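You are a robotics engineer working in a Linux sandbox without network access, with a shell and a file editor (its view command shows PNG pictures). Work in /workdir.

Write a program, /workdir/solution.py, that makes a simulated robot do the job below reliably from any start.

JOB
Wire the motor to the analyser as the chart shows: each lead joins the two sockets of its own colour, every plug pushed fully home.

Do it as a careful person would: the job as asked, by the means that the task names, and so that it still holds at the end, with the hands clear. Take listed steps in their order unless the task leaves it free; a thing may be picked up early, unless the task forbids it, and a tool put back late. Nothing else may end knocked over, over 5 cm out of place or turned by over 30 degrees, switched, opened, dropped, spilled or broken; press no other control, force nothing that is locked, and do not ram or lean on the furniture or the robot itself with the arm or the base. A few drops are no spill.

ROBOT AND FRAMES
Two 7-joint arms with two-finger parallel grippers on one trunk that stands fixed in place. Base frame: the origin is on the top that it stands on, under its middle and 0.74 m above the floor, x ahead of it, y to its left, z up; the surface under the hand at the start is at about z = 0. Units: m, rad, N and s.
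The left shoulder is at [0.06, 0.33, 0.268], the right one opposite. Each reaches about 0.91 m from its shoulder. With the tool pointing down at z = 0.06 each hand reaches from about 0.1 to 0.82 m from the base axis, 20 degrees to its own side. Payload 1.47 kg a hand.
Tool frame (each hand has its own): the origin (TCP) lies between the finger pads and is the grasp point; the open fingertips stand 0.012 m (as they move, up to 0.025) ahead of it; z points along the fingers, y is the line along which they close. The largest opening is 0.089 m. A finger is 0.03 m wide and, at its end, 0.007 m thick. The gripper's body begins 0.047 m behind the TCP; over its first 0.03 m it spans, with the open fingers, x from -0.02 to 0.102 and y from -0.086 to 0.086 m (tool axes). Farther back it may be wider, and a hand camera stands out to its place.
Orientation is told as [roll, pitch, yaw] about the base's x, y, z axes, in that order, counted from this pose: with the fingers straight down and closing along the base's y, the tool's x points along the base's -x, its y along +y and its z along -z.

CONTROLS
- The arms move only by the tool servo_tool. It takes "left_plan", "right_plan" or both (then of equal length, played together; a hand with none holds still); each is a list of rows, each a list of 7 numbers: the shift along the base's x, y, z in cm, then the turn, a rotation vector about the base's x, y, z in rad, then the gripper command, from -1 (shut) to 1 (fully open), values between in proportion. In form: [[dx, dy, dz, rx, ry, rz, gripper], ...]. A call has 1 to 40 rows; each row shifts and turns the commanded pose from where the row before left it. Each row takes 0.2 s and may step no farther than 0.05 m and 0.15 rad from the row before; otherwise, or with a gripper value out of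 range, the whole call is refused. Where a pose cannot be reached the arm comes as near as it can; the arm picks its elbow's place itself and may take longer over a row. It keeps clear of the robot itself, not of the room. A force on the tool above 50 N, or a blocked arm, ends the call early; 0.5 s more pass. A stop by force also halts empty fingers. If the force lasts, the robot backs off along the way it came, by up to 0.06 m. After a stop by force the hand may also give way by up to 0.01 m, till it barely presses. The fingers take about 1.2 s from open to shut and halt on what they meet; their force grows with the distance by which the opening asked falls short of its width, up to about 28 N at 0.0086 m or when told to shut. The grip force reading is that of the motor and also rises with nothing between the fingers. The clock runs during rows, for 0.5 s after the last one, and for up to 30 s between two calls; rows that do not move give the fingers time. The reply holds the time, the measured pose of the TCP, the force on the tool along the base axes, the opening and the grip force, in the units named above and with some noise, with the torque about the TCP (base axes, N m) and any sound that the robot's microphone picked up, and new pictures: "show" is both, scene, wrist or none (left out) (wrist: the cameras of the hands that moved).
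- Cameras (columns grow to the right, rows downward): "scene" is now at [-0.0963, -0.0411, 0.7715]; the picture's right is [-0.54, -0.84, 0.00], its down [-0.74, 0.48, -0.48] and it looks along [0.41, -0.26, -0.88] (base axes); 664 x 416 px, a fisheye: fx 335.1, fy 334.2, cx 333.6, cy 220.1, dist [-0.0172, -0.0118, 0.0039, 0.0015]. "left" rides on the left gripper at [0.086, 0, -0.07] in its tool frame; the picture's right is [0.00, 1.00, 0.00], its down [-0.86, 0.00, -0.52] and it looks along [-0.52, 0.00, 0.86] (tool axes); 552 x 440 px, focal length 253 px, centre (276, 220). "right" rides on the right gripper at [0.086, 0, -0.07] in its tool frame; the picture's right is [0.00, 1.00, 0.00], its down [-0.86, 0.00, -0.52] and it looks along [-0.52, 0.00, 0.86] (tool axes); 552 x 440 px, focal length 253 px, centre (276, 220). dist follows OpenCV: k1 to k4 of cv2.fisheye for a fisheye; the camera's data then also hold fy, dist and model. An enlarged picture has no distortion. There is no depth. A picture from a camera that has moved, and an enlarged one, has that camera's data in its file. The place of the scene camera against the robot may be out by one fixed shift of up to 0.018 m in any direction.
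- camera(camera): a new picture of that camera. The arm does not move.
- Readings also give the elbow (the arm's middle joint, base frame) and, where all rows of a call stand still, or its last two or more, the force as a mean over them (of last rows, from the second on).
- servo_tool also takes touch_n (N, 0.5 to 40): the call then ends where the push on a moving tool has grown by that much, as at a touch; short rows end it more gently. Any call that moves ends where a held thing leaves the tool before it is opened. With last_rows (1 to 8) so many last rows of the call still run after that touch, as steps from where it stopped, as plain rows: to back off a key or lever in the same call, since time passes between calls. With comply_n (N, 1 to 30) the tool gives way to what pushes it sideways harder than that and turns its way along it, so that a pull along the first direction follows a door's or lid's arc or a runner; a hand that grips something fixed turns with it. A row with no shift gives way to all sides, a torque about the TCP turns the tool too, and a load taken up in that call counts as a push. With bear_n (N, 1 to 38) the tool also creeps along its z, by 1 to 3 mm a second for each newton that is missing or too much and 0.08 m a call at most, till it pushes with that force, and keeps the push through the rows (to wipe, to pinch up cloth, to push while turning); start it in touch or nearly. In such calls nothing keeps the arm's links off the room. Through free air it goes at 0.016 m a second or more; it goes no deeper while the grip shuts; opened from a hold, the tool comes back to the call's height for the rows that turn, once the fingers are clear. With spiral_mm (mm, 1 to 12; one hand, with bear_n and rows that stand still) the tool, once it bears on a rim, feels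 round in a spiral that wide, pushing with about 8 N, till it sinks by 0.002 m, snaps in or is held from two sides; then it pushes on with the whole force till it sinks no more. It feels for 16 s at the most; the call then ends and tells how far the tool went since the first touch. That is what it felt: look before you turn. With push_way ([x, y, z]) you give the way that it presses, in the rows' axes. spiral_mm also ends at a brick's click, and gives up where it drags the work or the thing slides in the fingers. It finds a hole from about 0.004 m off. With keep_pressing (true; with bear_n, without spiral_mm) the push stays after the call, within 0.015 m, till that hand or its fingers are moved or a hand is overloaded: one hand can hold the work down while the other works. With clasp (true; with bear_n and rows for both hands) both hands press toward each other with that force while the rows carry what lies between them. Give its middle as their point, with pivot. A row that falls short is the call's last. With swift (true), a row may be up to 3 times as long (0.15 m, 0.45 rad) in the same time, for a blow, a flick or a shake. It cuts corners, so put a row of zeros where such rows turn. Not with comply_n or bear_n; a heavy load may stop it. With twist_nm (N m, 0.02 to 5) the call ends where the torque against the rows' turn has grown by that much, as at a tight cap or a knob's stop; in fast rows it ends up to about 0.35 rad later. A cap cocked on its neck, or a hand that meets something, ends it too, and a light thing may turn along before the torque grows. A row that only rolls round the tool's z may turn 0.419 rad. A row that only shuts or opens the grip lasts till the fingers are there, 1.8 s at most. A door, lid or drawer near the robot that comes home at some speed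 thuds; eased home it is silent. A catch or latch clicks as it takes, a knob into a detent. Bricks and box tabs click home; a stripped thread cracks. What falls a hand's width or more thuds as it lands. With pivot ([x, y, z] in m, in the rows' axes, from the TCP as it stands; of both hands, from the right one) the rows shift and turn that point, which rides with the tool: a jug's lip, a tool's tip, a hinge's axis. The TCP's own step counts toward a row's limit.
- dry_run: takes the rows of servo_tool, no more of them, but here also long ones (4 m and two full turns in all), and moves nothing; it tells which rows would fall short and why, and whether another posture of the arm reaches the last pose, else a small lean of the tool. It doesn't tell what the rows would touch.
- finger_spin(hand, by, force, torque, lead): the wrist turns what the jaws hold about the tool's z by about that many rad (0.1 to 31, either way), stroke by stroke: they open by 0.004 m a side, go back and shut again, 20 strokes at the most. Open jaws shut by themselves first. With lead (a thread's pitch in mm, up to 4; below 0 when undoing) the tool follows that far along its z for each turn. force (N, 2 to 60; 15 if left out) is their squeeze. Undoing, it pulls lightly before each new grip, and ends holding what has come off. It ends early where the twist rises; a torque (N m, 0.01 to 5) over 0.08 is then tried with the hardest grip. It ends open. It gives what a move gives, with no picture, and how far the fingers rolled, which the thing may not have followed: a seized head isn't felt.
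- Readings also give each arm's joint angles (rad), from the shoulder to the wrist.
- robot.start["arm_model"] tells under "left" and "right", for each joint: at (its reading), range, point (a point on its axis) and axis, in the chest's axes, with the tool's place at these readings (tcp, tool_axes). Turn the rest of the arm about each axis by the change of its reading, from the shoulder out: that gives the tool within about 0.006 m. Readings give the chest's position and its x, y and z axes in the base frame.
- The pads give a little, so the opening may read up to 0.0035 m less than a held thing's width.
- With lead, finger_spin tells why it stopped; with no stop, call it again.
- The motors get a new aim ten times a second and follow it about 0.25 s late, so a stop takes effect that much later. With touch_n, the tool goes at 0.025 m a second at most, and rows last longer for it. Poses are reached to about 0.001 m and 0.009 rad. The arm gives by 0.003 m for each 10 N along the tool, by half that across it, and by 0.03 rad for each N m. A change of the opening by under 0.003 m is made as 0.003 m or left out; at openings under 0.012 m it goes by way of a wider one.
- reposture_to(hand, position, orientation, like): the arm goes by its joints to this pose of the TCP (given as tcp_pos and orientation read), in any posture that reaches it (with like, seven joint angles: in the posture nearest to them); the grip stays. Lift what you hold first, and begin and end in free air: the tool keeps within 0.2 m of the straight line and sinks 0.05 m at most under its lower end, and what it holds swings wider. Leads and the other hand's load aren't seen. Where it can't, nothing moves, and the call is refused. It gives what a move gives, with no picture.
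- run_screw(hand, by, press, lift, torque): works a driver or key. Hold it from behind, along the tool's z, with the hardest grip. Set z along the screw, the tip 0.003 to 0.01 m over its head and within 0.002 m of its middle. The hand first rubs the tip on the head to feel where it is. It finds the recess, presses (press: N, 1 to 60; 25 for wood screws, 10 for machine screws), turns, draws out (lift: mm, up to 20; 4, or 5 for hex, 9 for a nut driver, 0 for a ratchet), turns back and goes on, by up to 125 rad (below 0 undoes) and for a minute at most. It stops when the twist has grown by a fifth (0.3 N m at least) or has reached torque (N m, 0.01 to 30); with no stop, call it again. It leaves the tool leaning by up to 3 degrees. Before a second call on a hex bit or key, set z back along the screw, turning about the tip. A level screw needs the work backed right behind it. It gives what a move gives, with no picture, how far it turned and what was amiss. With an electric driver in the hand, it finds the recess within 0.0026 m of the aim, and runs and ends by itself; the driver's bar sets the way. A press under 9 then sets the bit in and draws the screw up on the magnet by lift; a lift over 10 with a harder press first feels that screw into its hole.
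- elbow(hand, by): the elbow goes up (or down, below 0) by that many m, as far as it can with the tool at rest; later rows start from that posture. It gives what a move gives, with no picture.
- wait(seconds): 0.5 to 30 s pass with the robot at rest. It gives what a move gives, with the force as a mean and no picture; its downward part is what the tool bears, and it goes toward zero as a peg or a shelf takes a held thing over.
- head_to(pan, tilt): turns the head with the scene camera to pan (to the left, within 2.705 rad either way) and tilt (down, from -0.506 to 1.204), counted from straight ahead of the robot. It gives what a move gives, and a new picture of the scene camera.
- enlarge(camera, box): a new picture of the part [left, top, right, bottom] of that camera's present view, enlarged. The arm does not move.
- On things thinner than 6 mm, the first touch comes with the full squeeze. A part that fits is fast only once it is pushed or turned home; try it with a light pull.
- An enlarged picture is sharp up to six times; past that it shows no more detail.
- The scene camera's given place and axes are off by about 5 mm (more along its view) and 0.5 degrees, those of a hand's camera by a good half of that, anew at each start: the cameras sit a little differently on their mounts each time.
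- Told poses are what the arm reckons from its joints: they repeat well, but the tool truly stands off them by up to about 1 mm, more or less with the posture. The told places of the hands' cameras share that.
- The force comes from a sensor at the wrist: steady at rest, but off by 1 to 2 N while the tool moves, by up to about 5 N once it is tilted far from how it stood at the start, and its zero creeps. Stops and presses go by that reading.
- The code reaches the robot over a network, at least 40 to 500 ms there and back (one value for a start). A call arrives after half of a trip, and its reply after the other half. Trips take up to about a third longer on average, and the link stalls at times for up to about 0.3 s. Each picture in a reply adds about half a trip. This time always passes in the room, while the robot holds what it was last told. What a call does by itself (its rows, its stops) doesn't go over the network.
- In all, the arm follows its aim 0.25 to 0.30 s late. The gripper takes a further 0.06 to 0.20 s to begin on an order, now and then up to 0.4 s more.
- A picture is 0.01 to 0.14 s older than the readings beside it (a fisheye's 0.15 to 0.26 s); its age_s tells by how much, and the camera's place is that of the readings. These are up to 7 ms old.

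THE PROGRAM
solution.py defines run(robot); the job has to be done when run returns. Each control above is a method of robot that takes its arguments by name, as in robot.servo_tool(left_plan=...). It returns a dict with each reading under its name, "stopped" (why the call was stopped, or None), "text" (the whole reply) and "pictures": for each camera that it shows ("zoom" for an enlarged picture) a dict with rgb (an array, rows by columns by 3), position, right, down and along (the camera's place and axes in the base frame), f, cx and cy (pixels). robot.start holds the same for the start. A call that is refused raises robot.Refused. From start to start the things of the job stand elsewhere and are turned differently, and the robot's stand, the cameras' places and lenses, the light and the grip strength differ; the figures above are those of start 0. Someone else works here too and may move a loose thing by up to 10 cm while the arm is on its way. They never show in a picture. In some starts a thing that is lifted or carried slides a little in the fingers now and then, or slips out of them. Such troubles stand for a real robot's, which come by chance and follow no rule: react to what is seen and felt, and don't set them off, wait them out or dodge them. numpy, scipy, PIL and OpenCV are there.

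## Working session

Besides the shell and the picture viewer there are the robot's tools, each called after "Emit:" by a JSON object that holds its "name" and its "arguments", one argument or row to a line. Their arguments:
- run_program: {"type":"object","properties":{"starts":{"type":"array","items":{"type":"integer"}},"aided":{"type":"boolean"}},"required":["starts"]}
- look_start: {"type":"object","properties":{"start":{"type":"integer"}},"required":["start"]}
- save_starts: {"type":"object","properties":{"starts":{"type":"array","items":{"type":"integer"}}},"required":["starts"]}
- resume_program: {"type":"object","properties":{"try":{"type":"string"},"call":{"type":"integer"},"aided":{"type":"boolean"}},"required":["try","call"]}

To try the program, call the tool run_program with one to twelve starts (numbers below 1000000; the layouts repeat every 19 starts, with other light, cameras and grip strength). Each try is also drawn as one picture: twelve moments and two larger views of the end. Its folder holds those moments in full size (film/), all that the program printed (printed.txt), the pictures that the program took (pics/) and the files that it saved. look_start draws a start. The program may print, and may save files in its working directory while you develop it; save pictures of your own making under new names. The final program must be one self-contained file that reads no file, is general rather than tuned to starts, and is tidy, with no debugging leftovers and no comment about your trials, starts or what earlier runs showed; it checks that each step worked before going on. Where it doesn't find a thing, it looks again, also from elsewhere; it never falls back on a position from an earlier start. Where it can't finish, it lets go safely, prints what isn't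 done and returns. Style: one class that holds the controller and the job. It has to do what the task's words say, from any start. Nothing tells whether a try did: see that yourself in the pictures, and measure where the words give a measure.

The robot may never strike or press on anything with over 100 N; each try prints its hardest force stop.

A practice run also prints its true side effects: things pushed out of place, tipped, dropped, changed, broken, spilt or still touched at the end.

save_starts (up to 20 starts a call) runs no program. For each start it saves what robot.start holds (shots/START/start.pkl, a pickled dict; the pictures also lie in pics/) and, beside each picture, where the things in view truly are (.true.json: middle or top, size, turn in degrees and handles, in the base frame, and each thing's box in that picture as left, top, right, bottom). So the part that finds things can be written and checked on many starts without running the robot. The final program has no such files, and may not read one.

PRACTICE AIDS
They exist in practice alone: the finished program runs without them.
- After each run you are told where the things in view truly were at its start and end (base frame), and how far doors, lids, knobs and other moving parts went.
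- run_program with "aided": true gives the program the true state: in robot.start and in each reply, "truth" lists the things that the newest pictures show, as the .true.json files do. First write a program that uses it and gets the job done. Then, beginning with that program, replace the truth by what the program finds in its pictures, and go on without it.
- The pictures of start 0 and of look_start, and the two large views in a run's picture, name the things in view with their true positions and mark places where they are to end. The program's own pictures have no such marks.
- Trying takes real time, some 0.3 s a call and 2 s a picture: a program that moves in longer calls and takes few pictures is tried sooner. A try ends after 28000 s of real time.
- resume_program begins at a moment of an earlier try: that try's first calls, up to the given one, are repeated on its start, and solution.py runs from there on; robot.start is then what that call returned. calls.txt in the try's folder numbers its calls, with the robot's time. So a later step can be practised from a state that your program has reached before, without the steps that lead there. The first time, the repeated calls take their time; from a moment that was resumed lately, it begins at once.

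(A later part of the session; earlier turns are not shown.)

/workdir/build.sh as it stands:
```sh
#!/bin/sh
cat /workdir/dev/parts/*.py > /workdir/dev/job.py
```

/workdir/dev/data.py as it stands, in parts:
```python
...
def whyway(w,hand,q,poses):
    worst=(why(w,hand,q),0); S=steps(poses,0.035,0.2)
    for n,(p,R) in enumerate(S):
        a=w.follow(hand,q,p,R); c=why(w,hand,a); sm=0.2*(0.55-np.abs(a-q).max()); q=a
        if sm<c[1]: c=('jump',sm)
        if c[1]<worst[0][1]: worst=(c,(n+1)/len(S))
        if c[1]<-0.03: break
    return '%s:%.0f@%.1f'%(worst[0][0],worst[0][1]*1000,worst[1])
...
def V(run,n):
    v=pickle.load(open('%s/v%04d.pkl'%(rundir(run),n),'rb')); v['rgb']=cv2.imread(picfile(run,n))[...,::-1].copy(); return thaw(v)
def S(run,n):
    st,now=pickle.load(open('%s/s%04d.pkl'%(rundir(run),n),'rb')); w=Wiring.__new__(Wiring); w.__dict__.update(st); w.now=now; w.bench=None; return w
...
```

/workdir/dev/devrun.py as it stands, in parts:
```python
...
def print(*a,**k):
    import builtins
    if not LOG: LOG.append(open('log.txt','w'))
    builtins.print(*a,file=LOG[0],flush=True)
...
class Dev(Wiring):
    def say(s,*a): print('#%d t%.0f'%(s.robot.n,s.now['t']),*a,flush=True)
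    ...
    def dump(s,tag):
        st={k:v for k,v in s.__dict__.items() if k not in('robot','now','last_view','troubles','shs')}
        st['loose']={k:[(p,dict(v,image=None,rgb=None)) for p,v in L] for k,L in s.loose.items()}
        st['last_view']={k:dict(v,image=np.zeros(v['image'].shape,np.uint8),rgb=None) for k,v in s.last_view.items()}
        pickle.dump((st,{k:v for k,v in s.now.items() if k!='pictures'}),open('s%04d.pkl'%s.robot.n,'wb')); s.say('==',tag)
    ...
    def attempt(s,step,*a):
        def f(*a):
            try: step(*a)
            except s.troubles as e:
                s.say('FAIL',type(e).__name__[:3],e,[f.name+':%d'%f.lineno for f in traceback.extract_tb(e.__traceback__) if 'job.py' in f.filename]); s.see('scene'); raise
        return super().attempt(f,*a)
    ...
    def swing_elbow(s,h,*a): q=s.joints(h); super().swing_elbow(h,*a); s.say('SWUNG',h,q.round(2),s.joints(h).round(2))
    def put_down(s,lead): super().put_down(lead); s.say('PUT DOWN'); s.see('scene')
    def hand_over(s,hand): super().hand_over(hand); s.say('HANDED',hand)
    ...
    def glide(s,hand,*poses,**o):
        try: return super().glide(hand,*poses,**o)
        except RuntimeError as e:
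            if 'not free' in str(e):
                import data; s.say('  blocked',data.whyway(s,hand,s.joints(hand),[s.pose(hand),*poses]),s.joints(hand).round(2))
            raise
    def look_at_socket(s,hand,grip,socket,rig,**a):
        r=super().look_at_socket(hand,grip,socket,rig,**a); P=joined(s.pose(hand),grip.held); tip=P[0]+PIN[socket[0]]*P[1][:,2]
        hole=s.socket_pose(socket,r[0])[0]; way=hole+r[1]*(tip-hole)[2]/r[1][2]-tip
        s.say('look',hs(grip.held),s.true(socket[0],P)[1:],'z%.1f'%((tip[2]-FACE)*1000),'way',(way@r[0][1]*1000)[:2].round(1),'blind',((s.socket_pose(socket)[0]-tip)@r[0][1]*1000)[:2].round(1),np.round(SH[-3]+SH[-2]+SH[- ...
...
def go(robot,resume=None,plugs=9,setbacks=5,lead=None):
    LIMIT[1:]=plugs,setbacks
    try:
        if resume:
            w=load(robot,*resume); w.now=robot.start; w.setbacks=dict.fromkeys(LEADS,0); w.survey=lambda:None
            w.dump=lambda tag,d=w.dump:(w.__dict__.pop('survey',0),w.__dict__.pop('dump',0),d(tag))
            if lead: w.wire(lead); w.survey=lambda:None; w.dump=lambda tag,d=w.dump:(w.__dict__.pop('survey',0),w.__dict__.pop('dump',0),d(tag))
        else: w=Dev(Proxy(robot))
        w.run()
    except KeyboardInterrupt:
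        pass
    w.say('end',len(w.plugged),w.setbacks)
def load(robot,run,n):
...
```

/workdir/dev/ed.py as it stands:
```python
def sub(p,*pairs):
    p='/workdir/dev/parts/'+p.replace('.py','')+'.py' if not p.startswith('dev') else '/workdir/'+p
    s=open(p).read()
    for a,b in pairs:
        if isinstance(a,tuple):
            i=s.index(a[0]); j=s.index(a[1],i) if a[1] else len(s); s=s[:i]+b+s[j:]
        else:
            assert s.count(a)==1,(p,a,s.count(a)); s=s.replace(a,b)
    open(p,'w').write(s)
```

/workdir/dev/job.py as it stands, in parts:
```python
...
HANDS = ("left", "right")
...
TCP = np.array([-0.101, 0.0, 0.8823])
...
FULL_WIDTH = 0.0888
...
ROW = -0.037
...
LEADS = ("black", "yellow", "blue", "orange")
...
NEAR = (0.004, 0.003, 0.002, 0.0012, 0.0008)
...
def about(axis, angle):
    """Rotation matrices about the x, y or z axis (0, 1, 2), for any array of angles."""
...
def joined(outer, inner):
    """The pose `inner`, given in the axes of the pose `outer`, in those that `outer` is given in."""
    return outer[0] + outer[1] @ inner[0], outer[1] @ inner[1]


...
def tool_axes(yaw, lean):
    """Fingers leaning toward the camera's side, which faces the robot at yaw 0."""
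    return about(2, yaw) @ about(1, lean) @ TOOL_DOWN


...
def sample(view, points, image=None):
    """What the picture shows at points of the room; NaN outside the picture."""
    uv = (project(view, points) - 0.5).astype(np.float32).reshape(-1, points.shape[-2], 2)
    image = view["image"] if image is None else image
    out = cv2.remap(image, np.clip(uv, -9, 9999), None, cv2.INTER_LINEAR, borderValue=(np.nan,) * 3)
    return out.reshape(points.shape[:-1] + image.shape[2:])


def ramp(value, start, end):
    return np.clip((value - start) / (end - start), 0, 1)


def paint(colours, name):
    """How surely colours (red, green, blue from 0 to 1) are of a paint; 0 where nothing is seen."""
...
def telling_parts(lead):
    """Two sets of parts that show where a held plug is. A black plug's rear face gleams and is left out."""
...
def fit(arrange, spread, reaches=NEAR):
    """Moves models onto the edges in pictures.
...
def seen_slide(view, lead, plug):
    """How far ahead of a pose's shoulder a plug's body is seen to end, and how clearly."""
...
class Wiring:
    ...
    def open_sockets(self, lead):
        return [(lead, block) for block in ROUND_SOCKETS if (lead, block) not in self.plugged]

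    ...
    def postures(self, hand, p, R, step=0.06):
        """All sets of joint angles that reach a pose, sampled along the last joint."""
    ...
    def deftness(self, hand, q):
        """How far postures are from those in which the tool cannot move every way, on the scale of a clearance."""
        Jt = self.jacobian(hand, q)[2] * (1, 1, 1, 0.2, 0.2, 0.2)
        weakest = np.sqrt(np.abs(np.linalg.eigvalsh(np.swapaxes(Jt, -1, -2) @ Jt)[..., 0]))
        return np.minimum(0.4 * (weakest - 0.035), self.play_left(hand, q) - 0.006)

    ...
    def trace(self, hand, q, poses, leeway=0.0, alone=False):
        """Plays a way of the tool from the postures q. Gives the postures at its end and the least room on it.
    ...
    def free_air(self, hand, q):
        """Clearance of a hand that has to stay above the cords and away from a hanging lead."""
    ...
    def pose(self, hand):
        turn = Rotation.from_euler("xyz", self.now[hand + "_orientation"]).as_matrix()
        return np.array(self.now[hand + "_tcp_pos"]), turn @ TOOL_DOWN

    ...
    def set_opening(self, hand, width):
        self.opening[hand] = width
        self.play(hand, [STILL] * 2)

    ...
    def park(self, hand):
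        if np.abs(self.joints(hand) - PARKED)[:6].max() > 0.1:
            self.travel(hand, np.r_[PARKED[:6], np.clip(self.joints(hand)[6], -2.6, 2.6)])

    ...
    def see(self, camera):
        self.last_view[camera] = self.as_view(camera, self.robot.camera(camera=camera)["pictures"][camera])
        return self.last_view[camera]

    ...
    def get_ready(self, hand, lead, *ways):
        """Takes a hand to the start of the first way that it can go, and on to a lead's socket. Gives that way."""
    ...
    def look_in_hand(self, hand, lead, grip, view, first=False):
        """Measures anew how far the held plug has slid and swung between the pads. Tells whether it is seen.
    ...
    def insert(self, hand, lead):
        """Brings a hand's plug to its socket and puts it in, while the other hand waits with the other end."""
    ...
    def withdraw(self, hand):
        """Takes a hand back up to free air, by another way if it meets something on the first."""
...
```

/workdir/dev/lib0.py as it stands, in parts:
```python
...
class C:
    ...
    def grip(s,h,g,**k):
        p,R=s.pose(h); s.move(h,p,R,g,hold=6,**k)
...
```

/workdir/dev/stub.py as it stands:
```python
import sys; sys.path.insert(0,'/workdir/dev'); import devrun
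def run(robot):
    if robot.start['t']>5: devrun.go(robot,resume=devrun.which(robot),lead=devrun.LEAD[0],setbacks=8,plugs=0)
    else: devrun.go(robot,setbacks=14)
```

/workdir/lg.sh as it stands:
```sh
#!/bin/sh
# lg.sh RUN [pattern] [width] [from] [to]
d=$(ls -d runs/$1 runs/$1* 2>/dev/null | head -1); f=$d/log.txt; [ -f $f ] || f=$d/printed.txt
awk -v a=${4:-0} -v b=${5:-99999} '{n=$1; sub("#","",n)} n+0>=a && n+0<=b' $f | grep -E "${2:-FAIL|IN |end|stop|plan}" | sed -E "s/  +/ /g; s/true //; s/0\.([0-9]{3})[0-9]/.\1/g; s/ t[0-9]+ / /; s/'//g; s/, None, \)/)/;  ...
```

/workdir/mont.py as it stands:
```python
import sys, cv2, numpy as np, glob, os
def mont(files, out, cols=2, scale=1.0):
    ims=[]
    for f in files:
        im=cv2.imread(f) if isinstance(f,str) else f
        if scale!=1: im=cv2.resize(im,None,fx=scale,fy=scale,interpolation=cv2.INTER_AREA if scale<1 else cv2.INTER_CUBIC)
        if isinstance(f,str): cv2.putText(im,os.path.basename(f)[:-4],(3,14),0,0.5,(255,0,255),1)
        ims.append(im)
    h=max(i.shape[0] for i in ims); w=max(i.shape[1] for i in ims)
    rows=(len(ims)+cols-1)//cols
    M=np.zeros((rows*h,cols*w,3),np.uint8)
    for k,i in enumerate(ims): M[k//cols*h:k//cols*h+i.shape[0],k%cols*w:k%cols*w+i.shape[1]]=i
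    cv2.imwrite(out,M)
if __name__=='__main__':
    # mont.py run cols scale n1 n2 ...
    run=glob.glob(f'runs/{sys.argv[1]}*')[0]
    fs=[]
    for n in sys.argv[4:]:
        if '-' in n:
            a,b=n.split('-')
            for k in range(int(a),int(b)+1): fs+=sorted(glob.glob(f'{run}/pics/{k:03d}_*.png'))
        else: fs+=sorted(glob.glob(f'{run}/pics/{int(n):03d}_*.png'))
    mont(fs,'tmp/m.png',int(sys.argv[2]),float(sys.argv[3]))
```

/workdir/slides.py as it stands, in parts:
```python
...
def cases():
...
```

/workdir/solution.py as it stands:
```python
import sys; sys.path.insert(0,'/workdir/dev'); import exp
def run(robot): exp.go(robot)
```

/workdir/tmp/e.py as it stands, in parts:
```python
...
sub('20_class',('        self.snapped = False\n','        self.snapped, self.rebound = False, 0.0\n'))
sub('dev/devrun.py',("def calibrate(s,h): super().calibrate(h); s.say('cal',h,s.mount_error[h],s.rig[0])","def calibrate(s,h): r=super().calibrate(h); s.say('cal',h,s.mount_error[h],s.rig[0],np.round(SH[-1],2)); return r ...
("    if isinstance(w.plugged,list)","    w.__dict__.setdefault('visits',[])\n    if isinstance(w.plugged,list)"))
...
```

View /workdir/tmp/m.png

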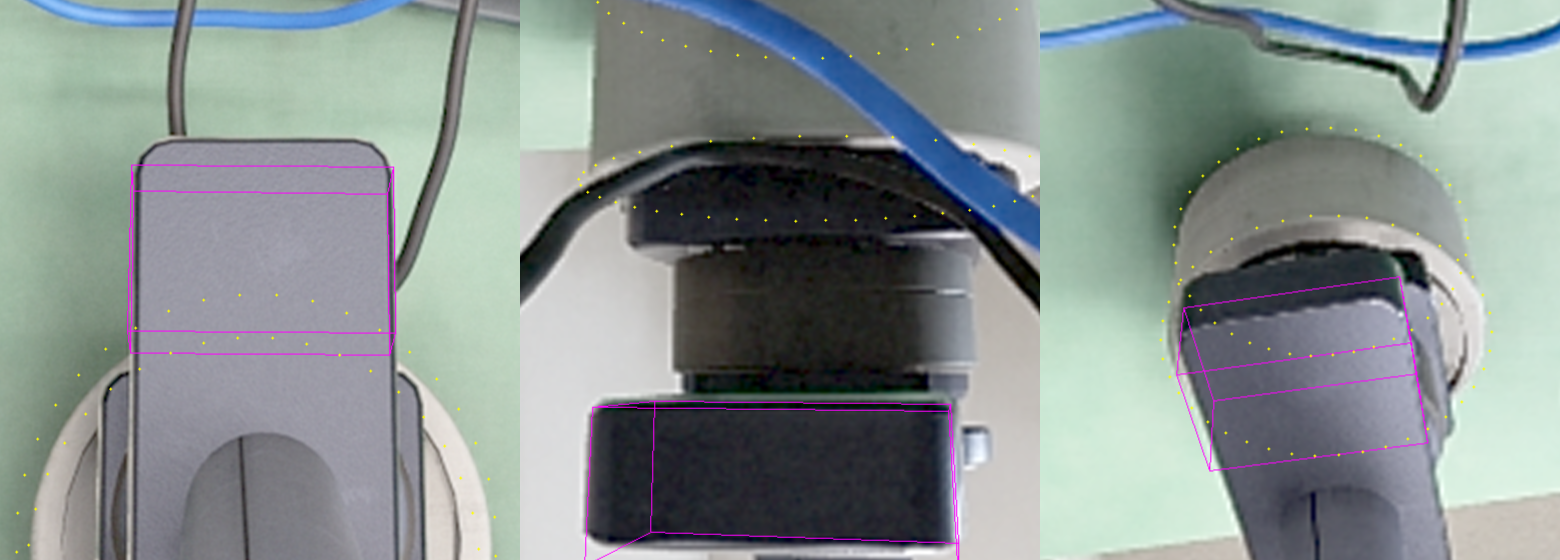

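```bash
cd /workdir; python3 - <<'E'
import sys; sys.path.insert(0,'/workdir/dev')
from ed import sub
sub('05_things',('''# How far across the row from where''','''# Cords can reach the camera post from a row of sockets that is nearer than this.
CRAMPED = 0.2

# The TCP's place before the row, its height and the fingers' lean, for pinching a loop and curling it down.
TUCKING = ((0.02, 0.22, 0.6), (0.062, 0.13, 0.7), (0.068, 0.085, 0.7), (0.035, 0.115, 0.4), (0.038, 0.09, 0), (0.03, 0.2, 0))

# How far across the row from where'''))
sub('20_class',('''    def socket_pose(self''','''    def is_cramped(self):
        return self.rig is not None and np.linalg.norm(self.rig[0] + ROW * self.rig[1][:, 0]) < CRAMPED

    def socket_pose(self'''))
sub('60_handle',('''        self.withdraw(hand)
        self.park(hand)

    def unplug''','''        self.withdraw(hand)
        self.park(hand)
        if lead == "black" and not self.open_sockets(lead) and self.is_cramped():
            if not self.attempt(self.tuck, hand):
                self.withdraw(hand)
                self.park(hand)
                self.tuck(other)

    def tuck(self, hand):
        """Pinches both legs of the black lead's loop and curls it down, so that it does not rest on the camera post."""
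        origin, axes = self.rig
        way = [(origin + axes @ (ROW - x, 0, z), axes @ tool_axes(np.pi, -lean)) for x, z, lean in TUCKING]
        self.set_opening(hand, FULL_WIDTH)
        self.get_ready(hand, None, way)
        self.glide(hand, *way[1:3], pace=0.01, touch=6)
        try:
            self.set_opening(hand, 0.0)
            self.glide(hand, *way[3:5], pace=0.005, touch=5)
        finally:
            self.set_opening(hand, 0.07)
        self.glide(hand, way[5], pace=0.01, touch=8)

    def unplug'''))
sub('70_job',('''    def run(self):
''','''    def stand_clear(self):
        """Parks the hands, and turns the camera post's bracket away from cords that can reach it."""
        for hand in HANDS:
            self.attempt(self.park, hand)
        if self.is_cramped():
            self.robot.head_to(pan=1.3, tilt=1.2)

    def run(self):
'''),('''        for hand in HANDS:
            self.attempt(self.park, hand)
        for lead in LEADS:
            for socket''','''        self.attempt(self.stand_clear)
        for lead in LEADS:
            for socket'''))
E
./build.sh; python3 - <<'E'
import sys; sys.path.insert(0,'/workdir/dev')
from data import *
for run in ('060_start106','060_start102','058_start103'):
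    n=int(sorted(glob.glob('/workdir/runs/%s/s*.pkl'%run))[-1][-8:-4]); w=S(run,n); o,R=w.rig
    way=[(o+R@(ROW-x,0,z),R@tool_axes(np.pi,-lean)) for x,z,lean in TUCKING]
    for hand in HANDS:
        P=w.postures(hand,*way[0],step=0.1); e,r=w.trace(hand,P,way); r=np.min([r,w.free_air(hand,P),w.deftness(hand,P)],0)
        print(run,hand,w.is_cramped(),len(P),(r>0).sum(),r.max().round(4),whyway(w,hand,P[r.argmax()],way))
E
./lg.sh 060_start109 '' 200 430 560
```

```text
060_start106 left True 69 21 0.0168 rig7:17@0.4
060_start106 right True 76 29 0.0168 rig7:17@0.4
060_start102 left True 64 26 0.0168 rig7:17@0.4
060_start102 right True 73 20 0.0168 rig7:17@0.4
058_start103 left True 79 25 0.0168 rig7:17@0.4
058_start103 right True 97 28 0.0168 rig7:17@0.4
#446 IN (yellow, analyser) | err [ 0.7 -1. 0. ] yaw21 tilt89
#482 FAIL the pin does not meet the rigs face [advance, insert, enter]
#538 FAIL the pin does not meet the rigs face [advance, insert, enter]
```

```bash
cd /workdir; awk '{n=substr($1,2)+0} n>=440&&n<=760' runs/060_start109/log.txt | cut -c1-190 | head -70; awk '$4=="enlarge"&&$1>440&&$1<760{printf "%s ",$1}' runs/060_start109/calls.txt
```

```text
   #444 ['heard: snap']
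#445 t801   press 18 True z0 81.3 0.0:0,2,3 0.0:1,-0,6 0.0:1,-1,9 -0.4:-1,0,14 -0.6:-1,-2,15 -4.2:0,1,8 -4.2:2,3,0
#446 t801 IN ('yellow', 'analyser') | err [ 0.7 -1.   0. ] true yaw21 tilt89
#452 t817 == yellow
#462 t844 look [-11.0 1.4 42.2] b34.3  err [ -0.4  -0.9 -11.6] true yaw36 tilt90 z4.4 way [ 9.5 -0.2] blind [0.9 1.9] [0.13 0.14 0.88 0.98 0.29]
#481 t870 peck [  0.8   0.3 -14.4]
#482 t870 look [-9.2 2.0 42.0] b29.9  err [ -1.8  -1.1 -10.8] true yaw36 tilt89 z-10.7 way [-11.5   0.3] blind [9.7 2.2] [0.19 0.13 0.84 0.85 0.31]
#482 t870 FAIL Run the pin does not meet the rig's face ['advance:1842', 'insert:1735', 'enter:1655']
#487 t882 == yellow
#497 t910 look [-11.3 2.3 40.5] b35.3  err [ 0.6 -2.3 -9.7] true yaw36 tilt85 z17.4 way [20.4 -1.5] blind [-2.8  1. ] [0.17 0.18 0.88 0.99 0.32]
#515 t934 peck [ -0.3  -0.1 -12.7]
#517 t941 RAKED
#537 t968 peck [ -0.8   0.  -12.7]
#538 t968 look [-10.1 1.8 42.0] b32.3  err [ -1.4  -1.7 -11.1] true yaw36 tilt89 z-11.1 way [-11.3   0.6] blind [10.8  2.1] [0.15 0.13 0.85 0.85 0.31]
#538 t968 FAIL Run the pin does not meet the rig's face ['advance:1842', 'insert:1735', 'enter:1655']
#543 t980 == yellow
   #553 ['heard: pop']
#555 t1014 UNPLUGGED right
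#556 t1016 == yellow
#574 t1056 HANDED left
#575 t1058 == yellow
#588 t1079 hanging [-2. -7. 25.] tilt53 to175 x159 [0.74 0.78 0.61] | err [ 0.3 -1.   0.7] true yaw-11 tilt37
#595 t1092 close [ 0. -0.  0.] [0.55] flat0.01 | err [ 0.3 -1.   0.7] true yaw-11 tilt37
#600 t1099 CAUGHT left w0.0129 [-11.2 0.0 31.2] b35.2 | err [-0.3 -1.8 -0.3] true yaw-14 tilt90
#601 t1100 == yellow
#619 t1144 look [-9.4 1.7 42.2] b30.8  err [ -1.5  -1.1 -10.7] true yaw263 tilt90 z5.4 way [11.9 -1.3] blind [2.4 1. ] [0.23 0.22 0.89 0.99 0.28]
#637 t1166 peck [ -0.4   0.1 -13.4]
#639 t1174 RAKED
#657 t1199 peck [ -0.    0.1 -13.4]
#658 t1199 look [-9.9 2.0 42.5] b31.9  err [ -1.  -2. -11.] true yaw262 tilt86 z-11.0 way [-10.9   0.2] blind [7.6 2. ] [0.17 0.13 0.83 0.84 0.31]
#658 t1199 FAIL Run the pin does not meet the rig's face ['advance:1842', 'insert:1735', 'enter:1655']
#663 t1212 == yellow
#675 t1231 look [-11.0 0.4 30.4] b35.3  err [ 0.2 -0.2  1.1] true yaw23 tilt90 z16.1 way [27.1  0.4] blind [0.3 0.4] [0.28 0.28 0.69 0.59 0.22]
#681 t1240 peck [ 0.2  0.  -2.2]
#683 t1248 RAKED
#691 t1261 peck [ 0.3  0.5 -2. ]
#692 t1261 look [-11.0 0.9 30.1] b35.3  err [-0.  -0.7  0.8] true yaw24 tilt90 z0.8 way [9.7 0.1] blind [9.8 0.2] [0.27 0.22 0.56 0.27 0.26]
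#707 t1281 peck [ 0.2 -0.6 -8.4]
#713 t1288   press 13 False z0 80.5 0.0:-0,-0,3 0.0:-1,-1,7 -0.2:-0,1,8 -0.9:-1,-2,12 -1.4:-2,-0,14 -1.0:1,3,0
   #719 ['heard: snap']
#720 t1296   press 18 True z0 79.5 0.0:1,0,3 -0.1:1,-1,6 -0.1:0,-1,9 -0.1:-1,0,12 -3.7:-0,1,8 -3.7:2,3,-1
#721 t1296 IN ('yellow', 'analyser') | err [ 0.7 -0.  -1. ] true yaw25 tilt89
#727 t1311 == yellow
#737 t1338 look [-10.9 2.1 31.5] b36.3  err [-1.4 -0.9 -0.7] true yaw228 tilt87 z26.3 way [ 26.8 -21.4] blind [-3.   1.4] [0.41 0.59 0.   0.96 0.25]
#746 t1351 peck [ 0.5  0.4 -2.4]
#748 t1359 RAKED
#758 t1374 peck [-0.5 -0.2 -2.2]
#759 t1374 look [-11.1 1.9 31.5] b36.7  err [-0.9 -1.1 -0.4] true yaw228 tilt89 z-0.4 way [9.1 1. ] blind [9.7 2.6] [0.3  0.39 0.   0.81 0.11]
446 462 482 497 518 538 583 585 588 594 600 619 640 658 675 684 692 714 721 737 749 759 
```

```bash
cd /workdir; grep -n "def seen_slide" -A32 dev/job.py; grep -n "def telling_parts" -A14 dev/job.py; python3 - <<'E'
import sys; sys.path.insert(0,'/workdir/dev')
from data import *
mont([V('060_start109',n)['rgb'][...,::-1] for n in (462,619,675)],'tmp/m.png',3,1)
E
```

```text
576:def seen_slide(view, lead, plug):
577-    """How far ahead of a pose's shoulder a plug's body is seen to end, and how clearly."""
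578-    along = np.arange(-0.018, 0.0191, 0.0005)
579-    spots = np.array([[(0.0055, y, z) for z in along] for y in np.linspace(-0.005, 0.005, 11)])
580-    colours = np.nan_to_num(sample(view, plug[0] + spots @ plug[1].T), nan=1.0)
581-    bright = colours.max(-1) + 0.02
582-    if lead == "black":
583-        body = (paint(colours, lead) * ramp(bright / np.median(bright[:, :20]), 2.6, 1.6)).mean(0)
584-    else:
585-        body = paint(colours / (bright + 0.05)[..., None], SHADED[lead]).mean(0)
586-    end = 5 + np.cumsum(body - 0.58)[4:-8].argmax()
587-    return along[end] - 0.00025, body[:end][-16:].mean() - body[end:end + 8].mean()
588-
589-
590-def is_shown(view, lead, plug):
591-    """Whether a view has a lead's paint where the body of a plug would be."""
592-    spots = np.array([(0, y, -z) for y in np.linspace(-0.004, 0.004, 5) for z in np.linspace(0.012, 0.024, 7)])
593-    colours = sample(view, plug[0] + spots @ plug[1].T)
594-    if lead != "black":
595-        colours = colours / (colours.max(-1, keepdims=True) + 0.07)
596-    return paint(colours, SHADED[lead]).mean() > 0.3
597-
598-
599-def is_handy(hand, plug, others):
600-    """Whether a lying lead bends from a plug to the side from which a hand brings it to the rig without a twist."""
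601-    return all(np.cross(plug[1][:, 2], p - plug[0])[2] * SIDE[hand] < 0 for p, _ in others)
602-
603-
604-def rest_height(parts, axes):
605-    return -min((corners @ axes[2]).min() for corners, _ in parts)
606-
607-
608-def is_lying(lead, plug):
348:def telling_parts(lead):
349-    """Two sets of parts that show where a held plug is. A black plug's rear face gleams and is left out."""
350-    (body, _), (boot, _), pin = plug_parts(lead)
351-    if lead != "black":
352-        return [(body, SHADED[lead]), (boot, SHADED[lead]), pin], [pin]
353-    front = np.maximum(body, (-1, -1, -0.014)), lead
354-    return [front, pin], [front]
355-
356-
357-def socket_marks(y, flat):
358-    """The rim and the hole of the socket at a place along the row."""
359-    rim = oblong(0.008, 0.0118, 0.002) if flat else 0.0098 * circle(24)
360-    hole = oblong(0.0026, 0.0066, 0.0002) if flat else 0.0023 * circle(12)
361-    return (solid((FACE, rim + (ROW, y))), "black" if flat else "ring"), (solid((FACE, hole + (ROW, y))), "hole")
362-
```

View /workdir/tmp/m.png

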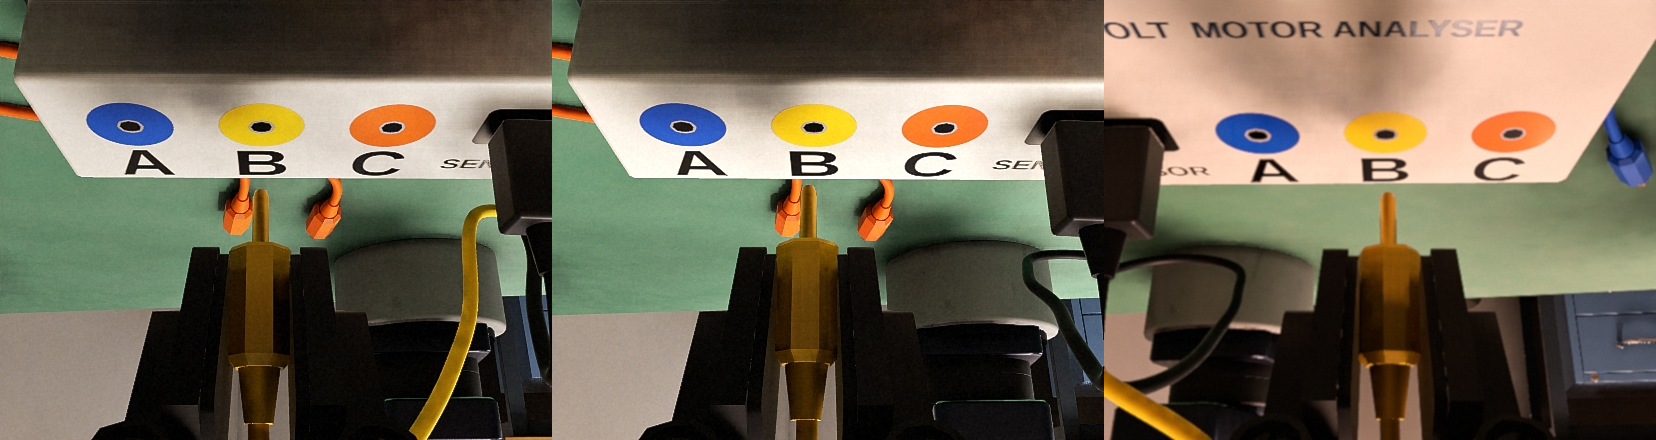

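```bash
cd /workdir; cat slides.py | head -50; nproc
```

```text
# first looks at sockets: error of the in-hand estimate against the truth
import sys,re; sys.path.insert(0,'/workdir/dev')
from data import *
from types import SimpleNamespace
def cases():
  for d in sorted(glob.glob('runs/04[89]*')+glob.glob('runs/0[5-9]*')):
    run=d.split('/')[1]; first=False
    if not os.path.exists(d+'/log.txt'): continue
    for l in open(d+'/log.txt'):
        a=l.split()
        if len(a)>3 and a[2]=='==': lead=a[3]; first=True; dump=int(a[0][1:])
        if len(a)>3 and a[2]=='look' and first:
            first=False; n=int(a[0][1:]); v=V(run,n)
            if not v['truth']: continue
            w=SN(run,n); hand=v['camera']; w.pose=lambda h,v=v:(v['tcp'],v['mount'])
            P=joined(w.pose(hand),w.grips[hand].held)
            T=[t for t in v['truth'] if 'plug' in t['name'] and t['name'].startswith(lead.replace('black','sensor'))]
            if T: yield run,n,lead,hand,w,v,min(T,key=lambda t:np.linalg.norm(P[0]-t['centre']))
if __name__=='__main__':
  E=[]
  for run,n,lead,hand,w,v,t in cases():
    g=w.grips[hand]; P0=joined(w.pose(hand),g.held); sl=seen_slide(v,lead,P0)
    ok=w.look_in_hand(hand,lead,g,v,True); P=joined(w.pose(hand),g.held)
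    e=(P[0]-P[1][:,2]*(0.0125 if lead=='black' else 0.01)-t['centre'])*1000; E.append((*e,sl[1]))
    if abs(e[2])>1.8 or not ok or sl[1]<0.4: print(run,n,lead,hand,ok,e.round(1),'slide %.1f clear %.2f'%(sl[0]*1000,sl[1]),'y %.1f'%(g.held[0][1]*1000))
  E=np.array(E); print(len(E),E.mean(0).round(2),E.std(0).round(2))
2
```

```bash
cd /workdir; cat > slides2.py <<'E'
import sys; sys.path.insert(0,'/workdir/dev'); sys.path.insert(0,'/workdir')
from slides import *
def slide2(view,lead,plug,mode):
    along = np.arange(-0.018, 0.0191, 0.0005)
    spots = np.array([[(0.0055, y, z) for z in along] for y in np.linspace(-0.005, 0.005, 11)])
    colours = np.nan_to_num(sample(view, plug[0] + spots @ plug[1].T), nan=1.0)
    bright = colours.max(-1) + 0.02
    if lead == "black":
        body = (paint(colours, lead) * ramp(bright / np.median(bright[:, :20]), 2.6, 1.6))
    else:
        body = paint(colours / (bright + 0.05)[..., None], SHADED[lead])
    return body
out=[]
for run,n,lead,hand,w,v,t in cases():
    g=w.grips[hand]; P0=joined(w.pose(hand),g.held); h0=g.held
    true=(np.array(t['centre'])-(P0[0]-P0[1][:,2]*(0.0125 if lead=='black' else 0.01)))@P0[1]
    sl=seen_slide(v,lead,P0); res={}
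    for name,s in (('seen',sl),('zero',(0,0))):
        old=job.seen_slide; job.seen_slide=lambda *a:s; sh=[]; f0=job.fit
        def f(*a,**k): r=f0(*a,**k); sh.append(r[1]); return r
        job.fit=f; g.held=h0; w.look_in_hand(hand,lead,g,v,True); job.fit=f0; job.seen_slide=old
        P=joined(w.pose(hand),g.held); res[name]=((P[0]-P[1][:,2]*(0.0125 if lead=='black' else 0.01)-t['centre'])*1000,sh[0])
    out.append((run,n,lead,true,sl,res,slide2(v,lead,P0,0)))
pickle.dump(out,open('tmp/sl.pkl','wb'))
E
time python3 slides2.py; python3 - <<'E'
import pickle,numpy as np
out=pickle.load(open('/workdir/tmp/sl.pkl','rb')); print(len(out))
for run,n,lead,true,sl,res,body in out:
    if abs(true[2])>0.003 or abs(sl[0])>0.003: print(run[:3],run[9:],n,lead,'true y%.1f z%.1f'%(true[1]*1000,true[2]*1000),'seen %.1f %.2f'%(sl[0]*1000,sl[1]),*['%s e%.1f s%.2f'%(k,r[0][2],sum(r[1])) for k,r in res.items()])
E
```

```text
439
048 62 739 black true y-0.6 z5.5 seen 2.8 0.96 seen e1.8 s0.79 zero e6.5 s0.82
050 64 469 black true y0.3 z-3.0 seen -2.2 1.00 seen e-0.7 s0.93 zero e-0.8 s0.93
050 67 659 black true y-0.9 z-0.4 seen -3.7 1.00 seen e3.3 s0.74 zero e3.3 s0.74
050 67 720 black true y0.2 z-3.1 seen -2.7 1.00 seen e-0.6 s1.06 zero e-0.6 s1.07
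050 68 611 black true y-0.4 z-0.3 seen 6.8 0.19 seen e0.3 s0.81 zero e0.3 s0.81
054 65 521 black true y0.5 z-3.1 seen -2.7 1.00 seen e-0.7 s0.90 zero e-0.7 s0.90
054 69 195 yellow true y-2.1 z-10.4 seen -10.7 0.68 seen e0.1 s0.76 zero e-10.6 s0.21
054 69 998 black true y0.5 z-5.3 seen -6.2 0.99 seen e0.9 s0.60 zero e-6.6 s0.29
055 71 359 yellow true y0.1 z-0.0 seen 10.8 0.33 seen e-11.1 s0.29 zero e-0.6 s0.74
055 71 392 yellow true y-3.3 z-10.6 seen -10.7 0.55 seen e0.4 s0.80 zero e-13.1 s0.24
057 76 684 black true y0.5 z9.6 seen 9.8 1.00 seen e-0.2 s0.86 zero e8.8 s0.87
057 80 1091 blue true y-0.0 z7.4 seen 6.8 0.97 seen e0.6 s0.80 zero e4.5 s0.43
057 80 1170 blue true y0.2 z5.4 seen 5.8 0.96 seen e-0.5 s0.77 zero e1.4 s0.61
058 103 247 black true y-1.8 z-13.4 seen -12.2 1.00 seen e-1.4 s0.93 zero e-14.6 s0.19
058 80 1073 blue true y-0.5 z5.3 seen 4.8 0.93 seen e0.3 s0.82 zero e1.1 s0.67
058 80 1470 blue true y-0.1 z5.7 seen 5.8 0.96 seen e-0.1 s0.79 zero e3.1 s0.49
058 80 1574 blue true y-0.5 z6.2 seen 5.3 0.96 seen e0.8 s0.83 zero e4.2 s0.48
058 81 142 black true y-0.1 z-2.5 seen -3.7 0.99 seen e0.8 s0.79 zero e0.8 s0.79
058 87 112 yellow true y0.4 z3.4 seen 1.8 0.57 seen e1.4 s0.88 zero e1.4 s0.88
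058 87 164 yellow true y-0.2 z8.4 seen 6.8 0.52 seen e1.2 s0.79 zero e6.0 s0.48
058 87 885 black true y0.1 z6.2 seen 4.3 1.00 seen e1.5 s1.02 zero e8.6 s0.82
058 88 407 yellow true y0.1 z3.8 seen 4.3 0.42 seen e-0.6 s1.09 zero e-0.6 s1.08
058 90 398 yellow true y-0.1 z-0.3 seen 11.8 0.53 seen e-13.1 s0.26 zero e-0.6 s0.89
058 90 433 yellow true y-1.6 z-14.4 seen -13.2 0.68 seen e-0.9 s0.93 zero e-18.6 s0.15
060 101 165 black true y0.1 z-4.1 seen -4.2 1.00 seen e-0.1 s0.78 zero e-7.9 s0.24
060 109 462 yellow true y0.5 z-0.8 seen 10.8 0.52 seen e-11.6 s0.27 zero e-0.1 s0.85
060 109 497 yellow true y-1.9 z-10.3 seen -1.2 0.23 seen e-9.7 s0.35 zero e-12.2 s0.39
060 109 619 yellow true y0.4 z-0.5 seen 9.8 0.32 seen e-10.7 s0.45 zero e-0.5 s0.81
060 109 737 yellow true y-1.5 z-10.9 seen -10.2 0.68 seen e-0.7 s1.01 zero e-11.4 s0.36
060 80 592 blue true y-0.6 z3.4 seen 2.8 0.98 seen e0.7 s0.99 zero e0.7 s0.98
060 89 352 black true y0.0 z-3.1 seen -1.2 1.00 seen e-2.0 s0.85 zero e-2.0 s0.85
real	0m27.745s
user	0m24.379s
sys	0m0.801s
```

```bash
cd /workdir; python3 - <<'E'
import sys; sys.path.insert(0,'/workdir/dev')
from ed import sub
sub('60_handle',(('''    def look_in_hand(''','''    def look_at_socket('''),'''    def look_in_hand(self, hand, lead, grip, view, first=False):
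        """Measures anew how far the held plug has slid and swung between the pads. Tells whether it is seen.

        After the first look, the ring of its socket shows behind a round plug, so only its edges are followed.
        """
        tool, (p, R) = self.pose(hand), grip.held

        def settled(slide, leeway):
            def held(x):
                axes = about(1, x[3]) @ R
                return p + R @ (x[:3] + (0, 0, slide - 0.018)) + 0.018 * axes[:, 2], axes

            x, shares = fit(lambda x: [(view, parts, joined(tool, held(x))) for parts in telling_parts(lead)],
                            [0.0005, 0.0015, leeway, 0.12], NEAR)
            return sum(shares), held(x)

        slide, clear = seen_slide(view, lead, joined(tool, grip.held)) if first or lead == "black" else (0, 0)
        likely = settled(slide, 0.001) if clear > 0.2 else settled(0, 0.003)
        rivals = [settled(slide, 0.003) for slide in np.linspace(-0.012, 0.012, 7) if first]
        share, grip.held = max([likely, *rivals], key=lambda find: find[0] + 0.2 * (find is likely))
        return clear + share > 0.4

'''))
E
./build.sh; time python3 slides.py
```

```text
048_start61 658 blue right True [-1.6 -1.6 -2.1] slide 0.8 clear 0.94 y 0.6
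048_start62 414 black right True [-1.4 -2.4  7.7] slide 0.3 clear 0.74 y 1.8
048_start62 739 black right True [ 4.  -2.7  1.8] slide 2.8 clear 0.96 y 1.8
049_start62 415 black right True [-0.2 -2.4  8.9] slide -0.2 clear 0.77 y 2.2
050_start67 659 black left True [ 0.8 -1.5  3.3] slide -3.7 clear 1.00 y 0.6
050_start68 611 black right True [-0.4 -1.2  0.3] slide 6.8 clear 0.19 y 0.9
055_start71 359 yellow left True [-0.4 -2.8 -0.6] slide 10.8 clear 0.33 y 2.9
058_start89 386 blue left True [-1.  -2.7 -2. ] slide 0.8 clear 0.79 y 2.4
060_start109 497 yellow left True [ 0.5 -2.2  0.3] slide -1.2 clear 0.23 y 2.2
060_start109 619 yellow left True [-0.6 -1.5 -0.5] slide 9.8 clear 0.32 y 2.0
060_start89 352 black left True [-1.8 -2.4 -2. ] slide -1.2 clear 1.00 y 2.2
439 [-0.19 -1.04 -0.03  0.79] [1.29 1.05 0.9  0.18]
real	1m47.075s
user	1m42.852s
sys	0m0.894s
```

```bash
cd /workdir; python3 - <<'E'
import sys; sys.path.insert(0,'/workdir/dev')
from ed import sub
sub('60_handle',('''7) if first]''','''7) if first and lead != "black"]'''))
E
./build.sh; python3 slides.py | tail -12; ./lg.sh 060_start102 '' 200 440 620; ./lg.sh 060_start95 'FAIL|refused|blocked|SWUNG|STRAY' 260 | head -20
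```

```text
048_start61 658 blue right True [-1.6 -1.6 -2.1] slide 0.8 clear 0.94 y 0.6
048_start62 739 black right True [ 4.  -2.7  1.8] slide 2.8 clear 0.96 y 1.8
050_start67 659 black left True [ 0.8 -1.5  3.3] slide -3.7 clear 1.00 y 0.6
050_start68 611 black right True [-0.4 -1.2  0.3] slide 6.8 clear 0.19 y 0.9
055_start71 359 yellow left True [-0.4 -2.8 -0.6] slide 10.8 clear 0.33 y 2.9
058_start89 386 blue left True [-1.  -2.7 -2. ] slide 0.8 clear 0.79 y 2.4
060_start109 497 yellow left True [ 0.5 -2.2  0.3] slide -1.2 clear 0.23 y 2.2
060_start109 619 yellow left True [-0.6 -1.5 -0.5] slide 9.8 clear 0.32 y 2.0
060_start89 352 black left True [-1.8 -2.4 -2. ] slide -1.2 clear 1.00 y 2.2
439 [-0.18 -1.04 -0.07  0.79] [1.29 1.05 0.69 0.18]
#482 FAIL the left hand or its lead is caught [together, carry]
#575 FAIL the blue plug is not seen in the fingers [advance, insert, enter, look_at_socket]
 #5 STRAYED [ 2.2 0.02 -1.2 2.05 0.02 1.09 -2.15] [1.805, 0.012, -0.805, 2.046, 0.01, 1.091, -2.149]
#82 SWUNG right [ 2.56 -0.26 -1.35 1.18 3.06 -1.65 -0.47] [ 2.56 -0.26 -1.34 1.18 3.06 -1.65 -0.47]
#82 blocked q1:-79@1.0 [ 2.56 -0.26 -1.34 1.18 3.06 -1.65 -0.47]
#82 FAIL the arms way is not free [together, carry, glide]
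 #90 refused reposture_to it found no way there; nothing moved {hand: right, position: [0.448, 0.031, 0.86], orientation: [-2.741, -1.065, -2.434], like: [2.099, -0.4, -0.895, 1.357, 1.477, 0.063, 1.138]} [[0.504, -0.202, -0.454, 1.703, -0.101, 1.646, 1.798], 
 #91 refused reposture_to it found no way there; nothing moved {hand: right, position: [0.448, 0.031, 0.86], orientation: [-2.741, -1.065, -2.434], like: [2.099, -0.4, -0.895, 1.357, 1.477, 0.063, 1.138]} [[0.504, -0.206, -0.452, 1.705, -0.103, 1.646, 1.798], 
 #92 refused reposture_to it found no way there; nothing moved {hand: right, position: [0.448, 0.031, 0.86], orientation: [-2.741, -1.065, -2.434], like: [2.099, -0.4, -0.895, 1.357, 1.477, 0.063, 1.138]} [[0.504, -0.206, -0.452, 1.705, -0.103, 1.646, 1.798], 
#92 FAIL Ref it found no way there; nothing moved [advance, catch, present, get_ready, travel, reposture, reposture, reposture]
 #96 refused reposture_to it found no way there; nothing moved {hand: right, position: [0.314, 0.086, 0.85], orientation: [-1.78, -0.805, -2.86], like: [1.992, -0.381, -0.829, 1.346, 0.892, 0.691, 1.387]} [[0.504, -0.206, -0.452, 1.705, -0.103, 1.646, 1.798], 
 #96 refused reposture_to it found no way there; nothing moved {hand: right, position: [0.431, 0.041, 0.877], orientation: [-2.435, -0.93, -2.707], like: [2.113, -0.38, -0.919, 1.329, 1.376, 0.156, 1.057]} [[0.504, -0.206, -0.452, 1.705, -0.103, 1.646, 1.798],
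```

```bash
cd /workdir; awk '{n=substr($1,2)+0} n>=425&&n<=660' runs/060_start102/log.txt | cut -c1-170 | head -40; python3 - <<'E'
import sys; sys.path.insert(0,'/workdir/dev')
from data import *
C=[(int(l.split()[0]),l.split()[3]) for l in open('runs/060_start102/calls.txt')]
N=[n for n,k in C if k in('enlarge','camera') and 465<n<590]; print(N)
mont([cv2.resize(V('060_start102',n)['rgb'][...,::-1],(460,340)) for n in N[:12]],'tmp/m.png',4,1)
E
```

```text
#426 t728 GAPS left bla 0.6(0.15) yel 0.0(0.38)
#430 t734 GAPS right bla 0.5(0.18) yel 0.2(0.33)
#431 t735 == 
#433 t735 stock bla0 yel0 blu2 ora2 0.5s
#436 t737 == blue
#440 t744 spot [0.0297 -0.1241 0.0065] h-173 t1.5 r1 [0.92 0.85] | err [-1.4  0.1  0.8] true yaw186 tilt0
#446 t762 PICKED blue [3.14 0.   0.03] [('right', 0.0128)]
#447 t763 == blue
#461 t797 hanging [  3.  32. -10.] tilt5 to79 x108 [0.62 0.54 0.41] | err [ 0.7  2.1 -0.4] true yaw68 tilt84
#467 t807 close [0. 0. 0.] [0.44] flat0.01 | err [ 0.7  2.1 -0.4] true yaw68 tilt84
#471 t812 CAUGHT left w0.0128 [-11.4 0.0 31.8] b35.3 | err [ 0.7  1.8 -1.5] true yaw77 tilt88
#472 t813 == blue
#481 t833   touch 10 [0.2506 0.039  0.4452] [ 1.2 -3.2 -4. ]
#482 t834 FAIL Run the left hand or its lead is caught ['together:1419', 'carry:1409']
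#486 t839 HANDED right
#487 t840 == blue
#509 t888 hanging [ 11.  12. -10.] tilt9 to-29 x155 [0.6  0.6  0.57] | err [ 0.6  1.9 -1. ] true yaw20 tilt80
#515 t898 close [-0.  0.  0.] [0.7] flat0.00 | err [ 2.6  1.9 -0. ] true yaw23 tilt81
#519 t902 CAUGHT left w0.0128 [-11.7 0.0 31.4] b34.9 | err [ 0.8  2.4 -0.4] true yaw30 tilt88
#520 t903 == blue
#534 t933 HANDED right
#535 t934 == blue
#546 t952 hanging [24. 23. 19.] tilt21 to154 x154 [0.84 0.74 0.72] | err [-0.5  0.2  0.6] true yaw-28 tilt69
#552 t963 close [0. 0. 0.] [0.66] flat0.00 | err [-0.5  0.2  0.6] true yaw-28 tilt69
#556 t968 CAUGHT right w0.0133 [-11.0 0.0 31.1] b34.8 | err [-0.   0.6 -0. ] true yaw-33 tilt90
#557 t969 == blue
#575 t1008 FAIL Run the blue plug is not seen in the fingers ['advance:1842', 'insert:1735', 'enter:1641', 'look_at_socket:1592']
#580 t1021 == blue
#597 t1058 HANDED right
#598 t1059 == blue
#611 t1081 hanging [ 33. -10.   9.] tilt23 to96 x85 [0.62 0.56 0.68] | err [-0.3  1.   0.3] true yaw269 tilt68
#617 t1091 close [-0. -0.  0.] [0.62] flat0.00 | err [-0.3  1.   0.3] true yaw269 tilt68
#622 t1099 CAUGHT right w0.0136 [-11.1 0.0 30.9] b35.0 | err [-0.  1. -0.] true yaw259 tilt89
#623 t1101 == blue
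#641 t1140 look [-11.5 1.2 30.3] b36.7  err [-0.9 -1.5  0.4] true yaw-15 tilt89 z16.4 way [27.3  0.3] blind [-1.8  0.9] [0.26 0.51 0.74 0.98 0.26]
#650 t1153 peck [-0.8 -0.4 -2.4]
#651 t1153 look [-11.5 1.3 30.1] b37.1  err [-0.6 -1.1  0. ] true yaw-15 tilt88 z0.0 way [10.3  0.3] blind [10.8  0.8] [0.18 0.32 0.71 0.74 0.22]
[466, 471, 473, 483, 488, 495, 497, 500, 504, 506, 509, 514, 519, 521, 536, 541, 543, 546, 551, 556, 558, 575, 576, 581]
```

View /workdir/tmp/m.png

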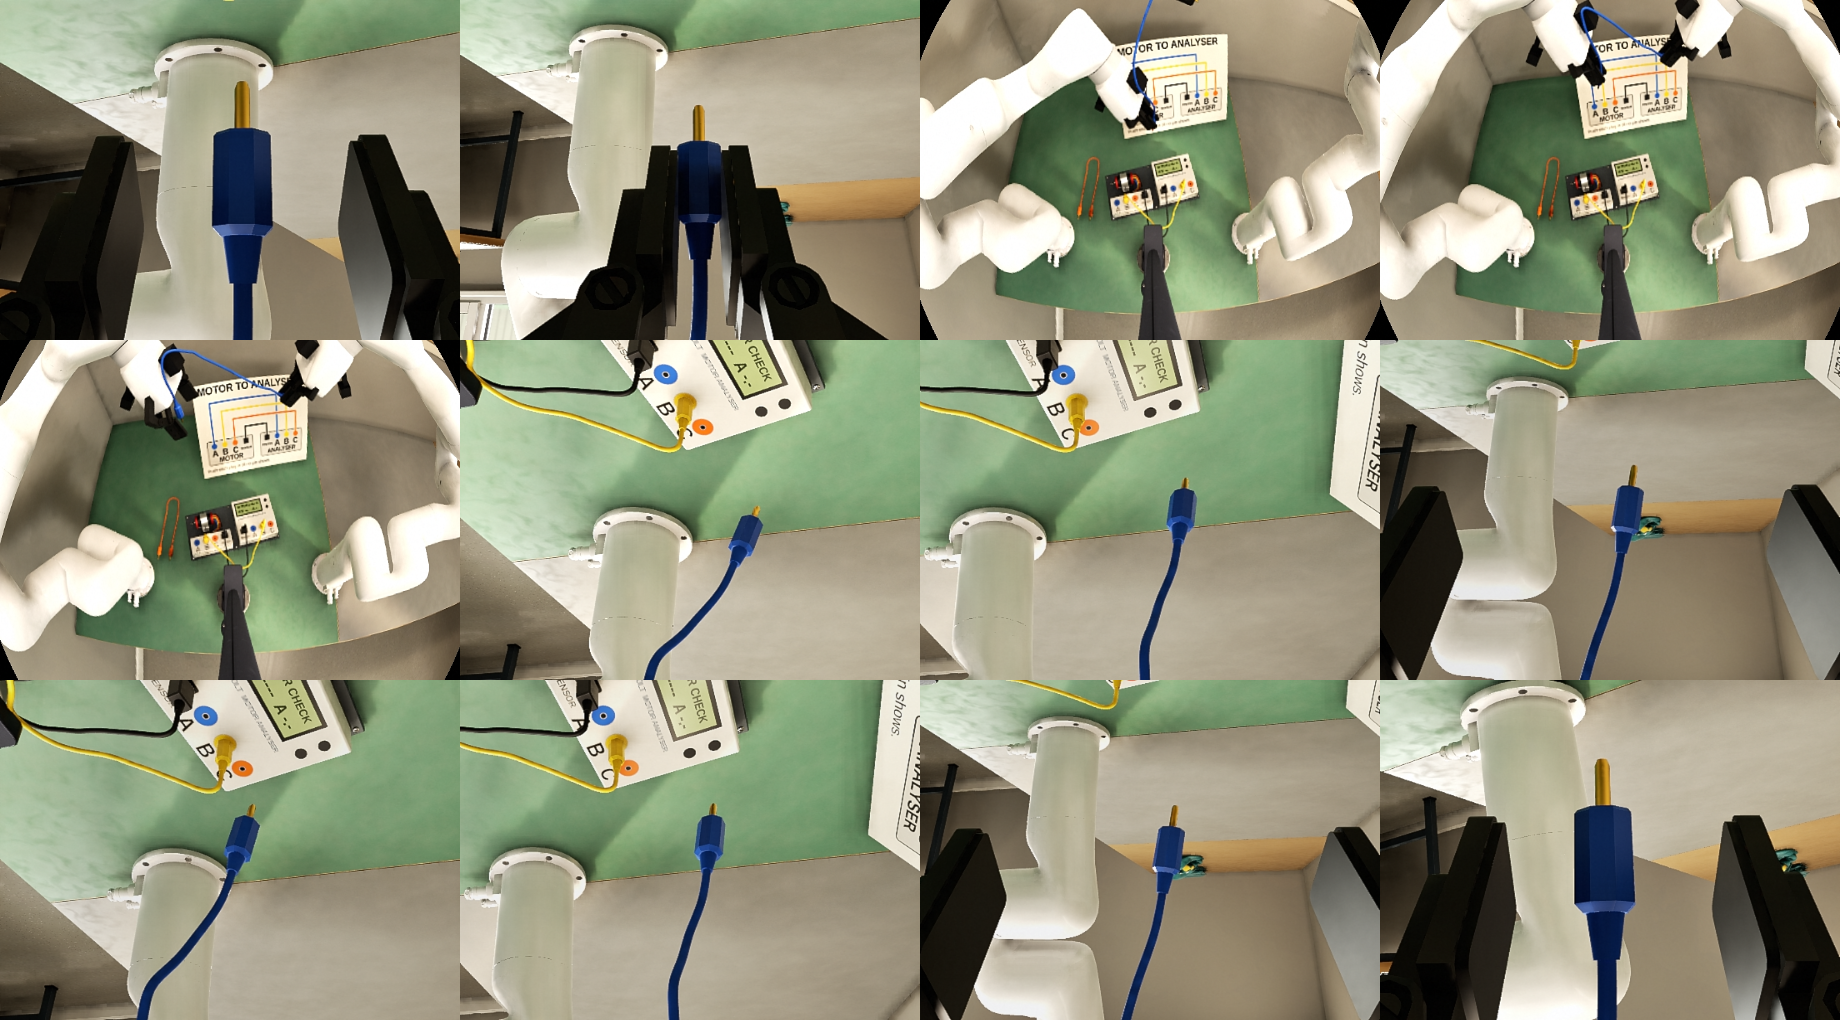

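```bash
cd /workdir; python3 - <<'E'
s=open('dev/devrun.py').read()
s=s.replace("    def put_down(s,lead):","    def tuck(s,hand): super().tuck(hand); s.say('TUCKED',hand); s.see(hand)\n    def put_down(s,lead):")
s=s.replace("    w.say('end',len(w.plugged),w.setbacks)","    w.say('end',len(w.plugged),w.setbacks); w.see('scene')")
open('dev/devrun.py','w').write(s)
E
cp dev/stub.py solution.py; cat fk.sh; ./fk.sh 11 0 2>&1 | tail -5
```

```text
#!/bin/sh
(timeout 250 python3 dev/fake.py $1 $2 0 1 2 3 4 5 6 7 8 9 > tmp/f1.txt 2>&1 &  timeout 250 python3 dev/fake.py $1 $2 10 11 12 13 14 15 16 17 18 > tmp/f2.txt 2>&1; wait); cat tmp/f1.txt tmp/f2.txt
16 in 8 calls 445 far 0.294 big 1.4 15s [10, 10, 10, 10]
     3 bla:the right hand has no postur[catch get_ready]
     1 PUT
17 in 8 calls 355 far 0.294 big 2.0 8s [10, 10, 10, 10]
18 in 8 calls 346 far 0.326 big 1.9 9s [10, 10, 10, 10]
```

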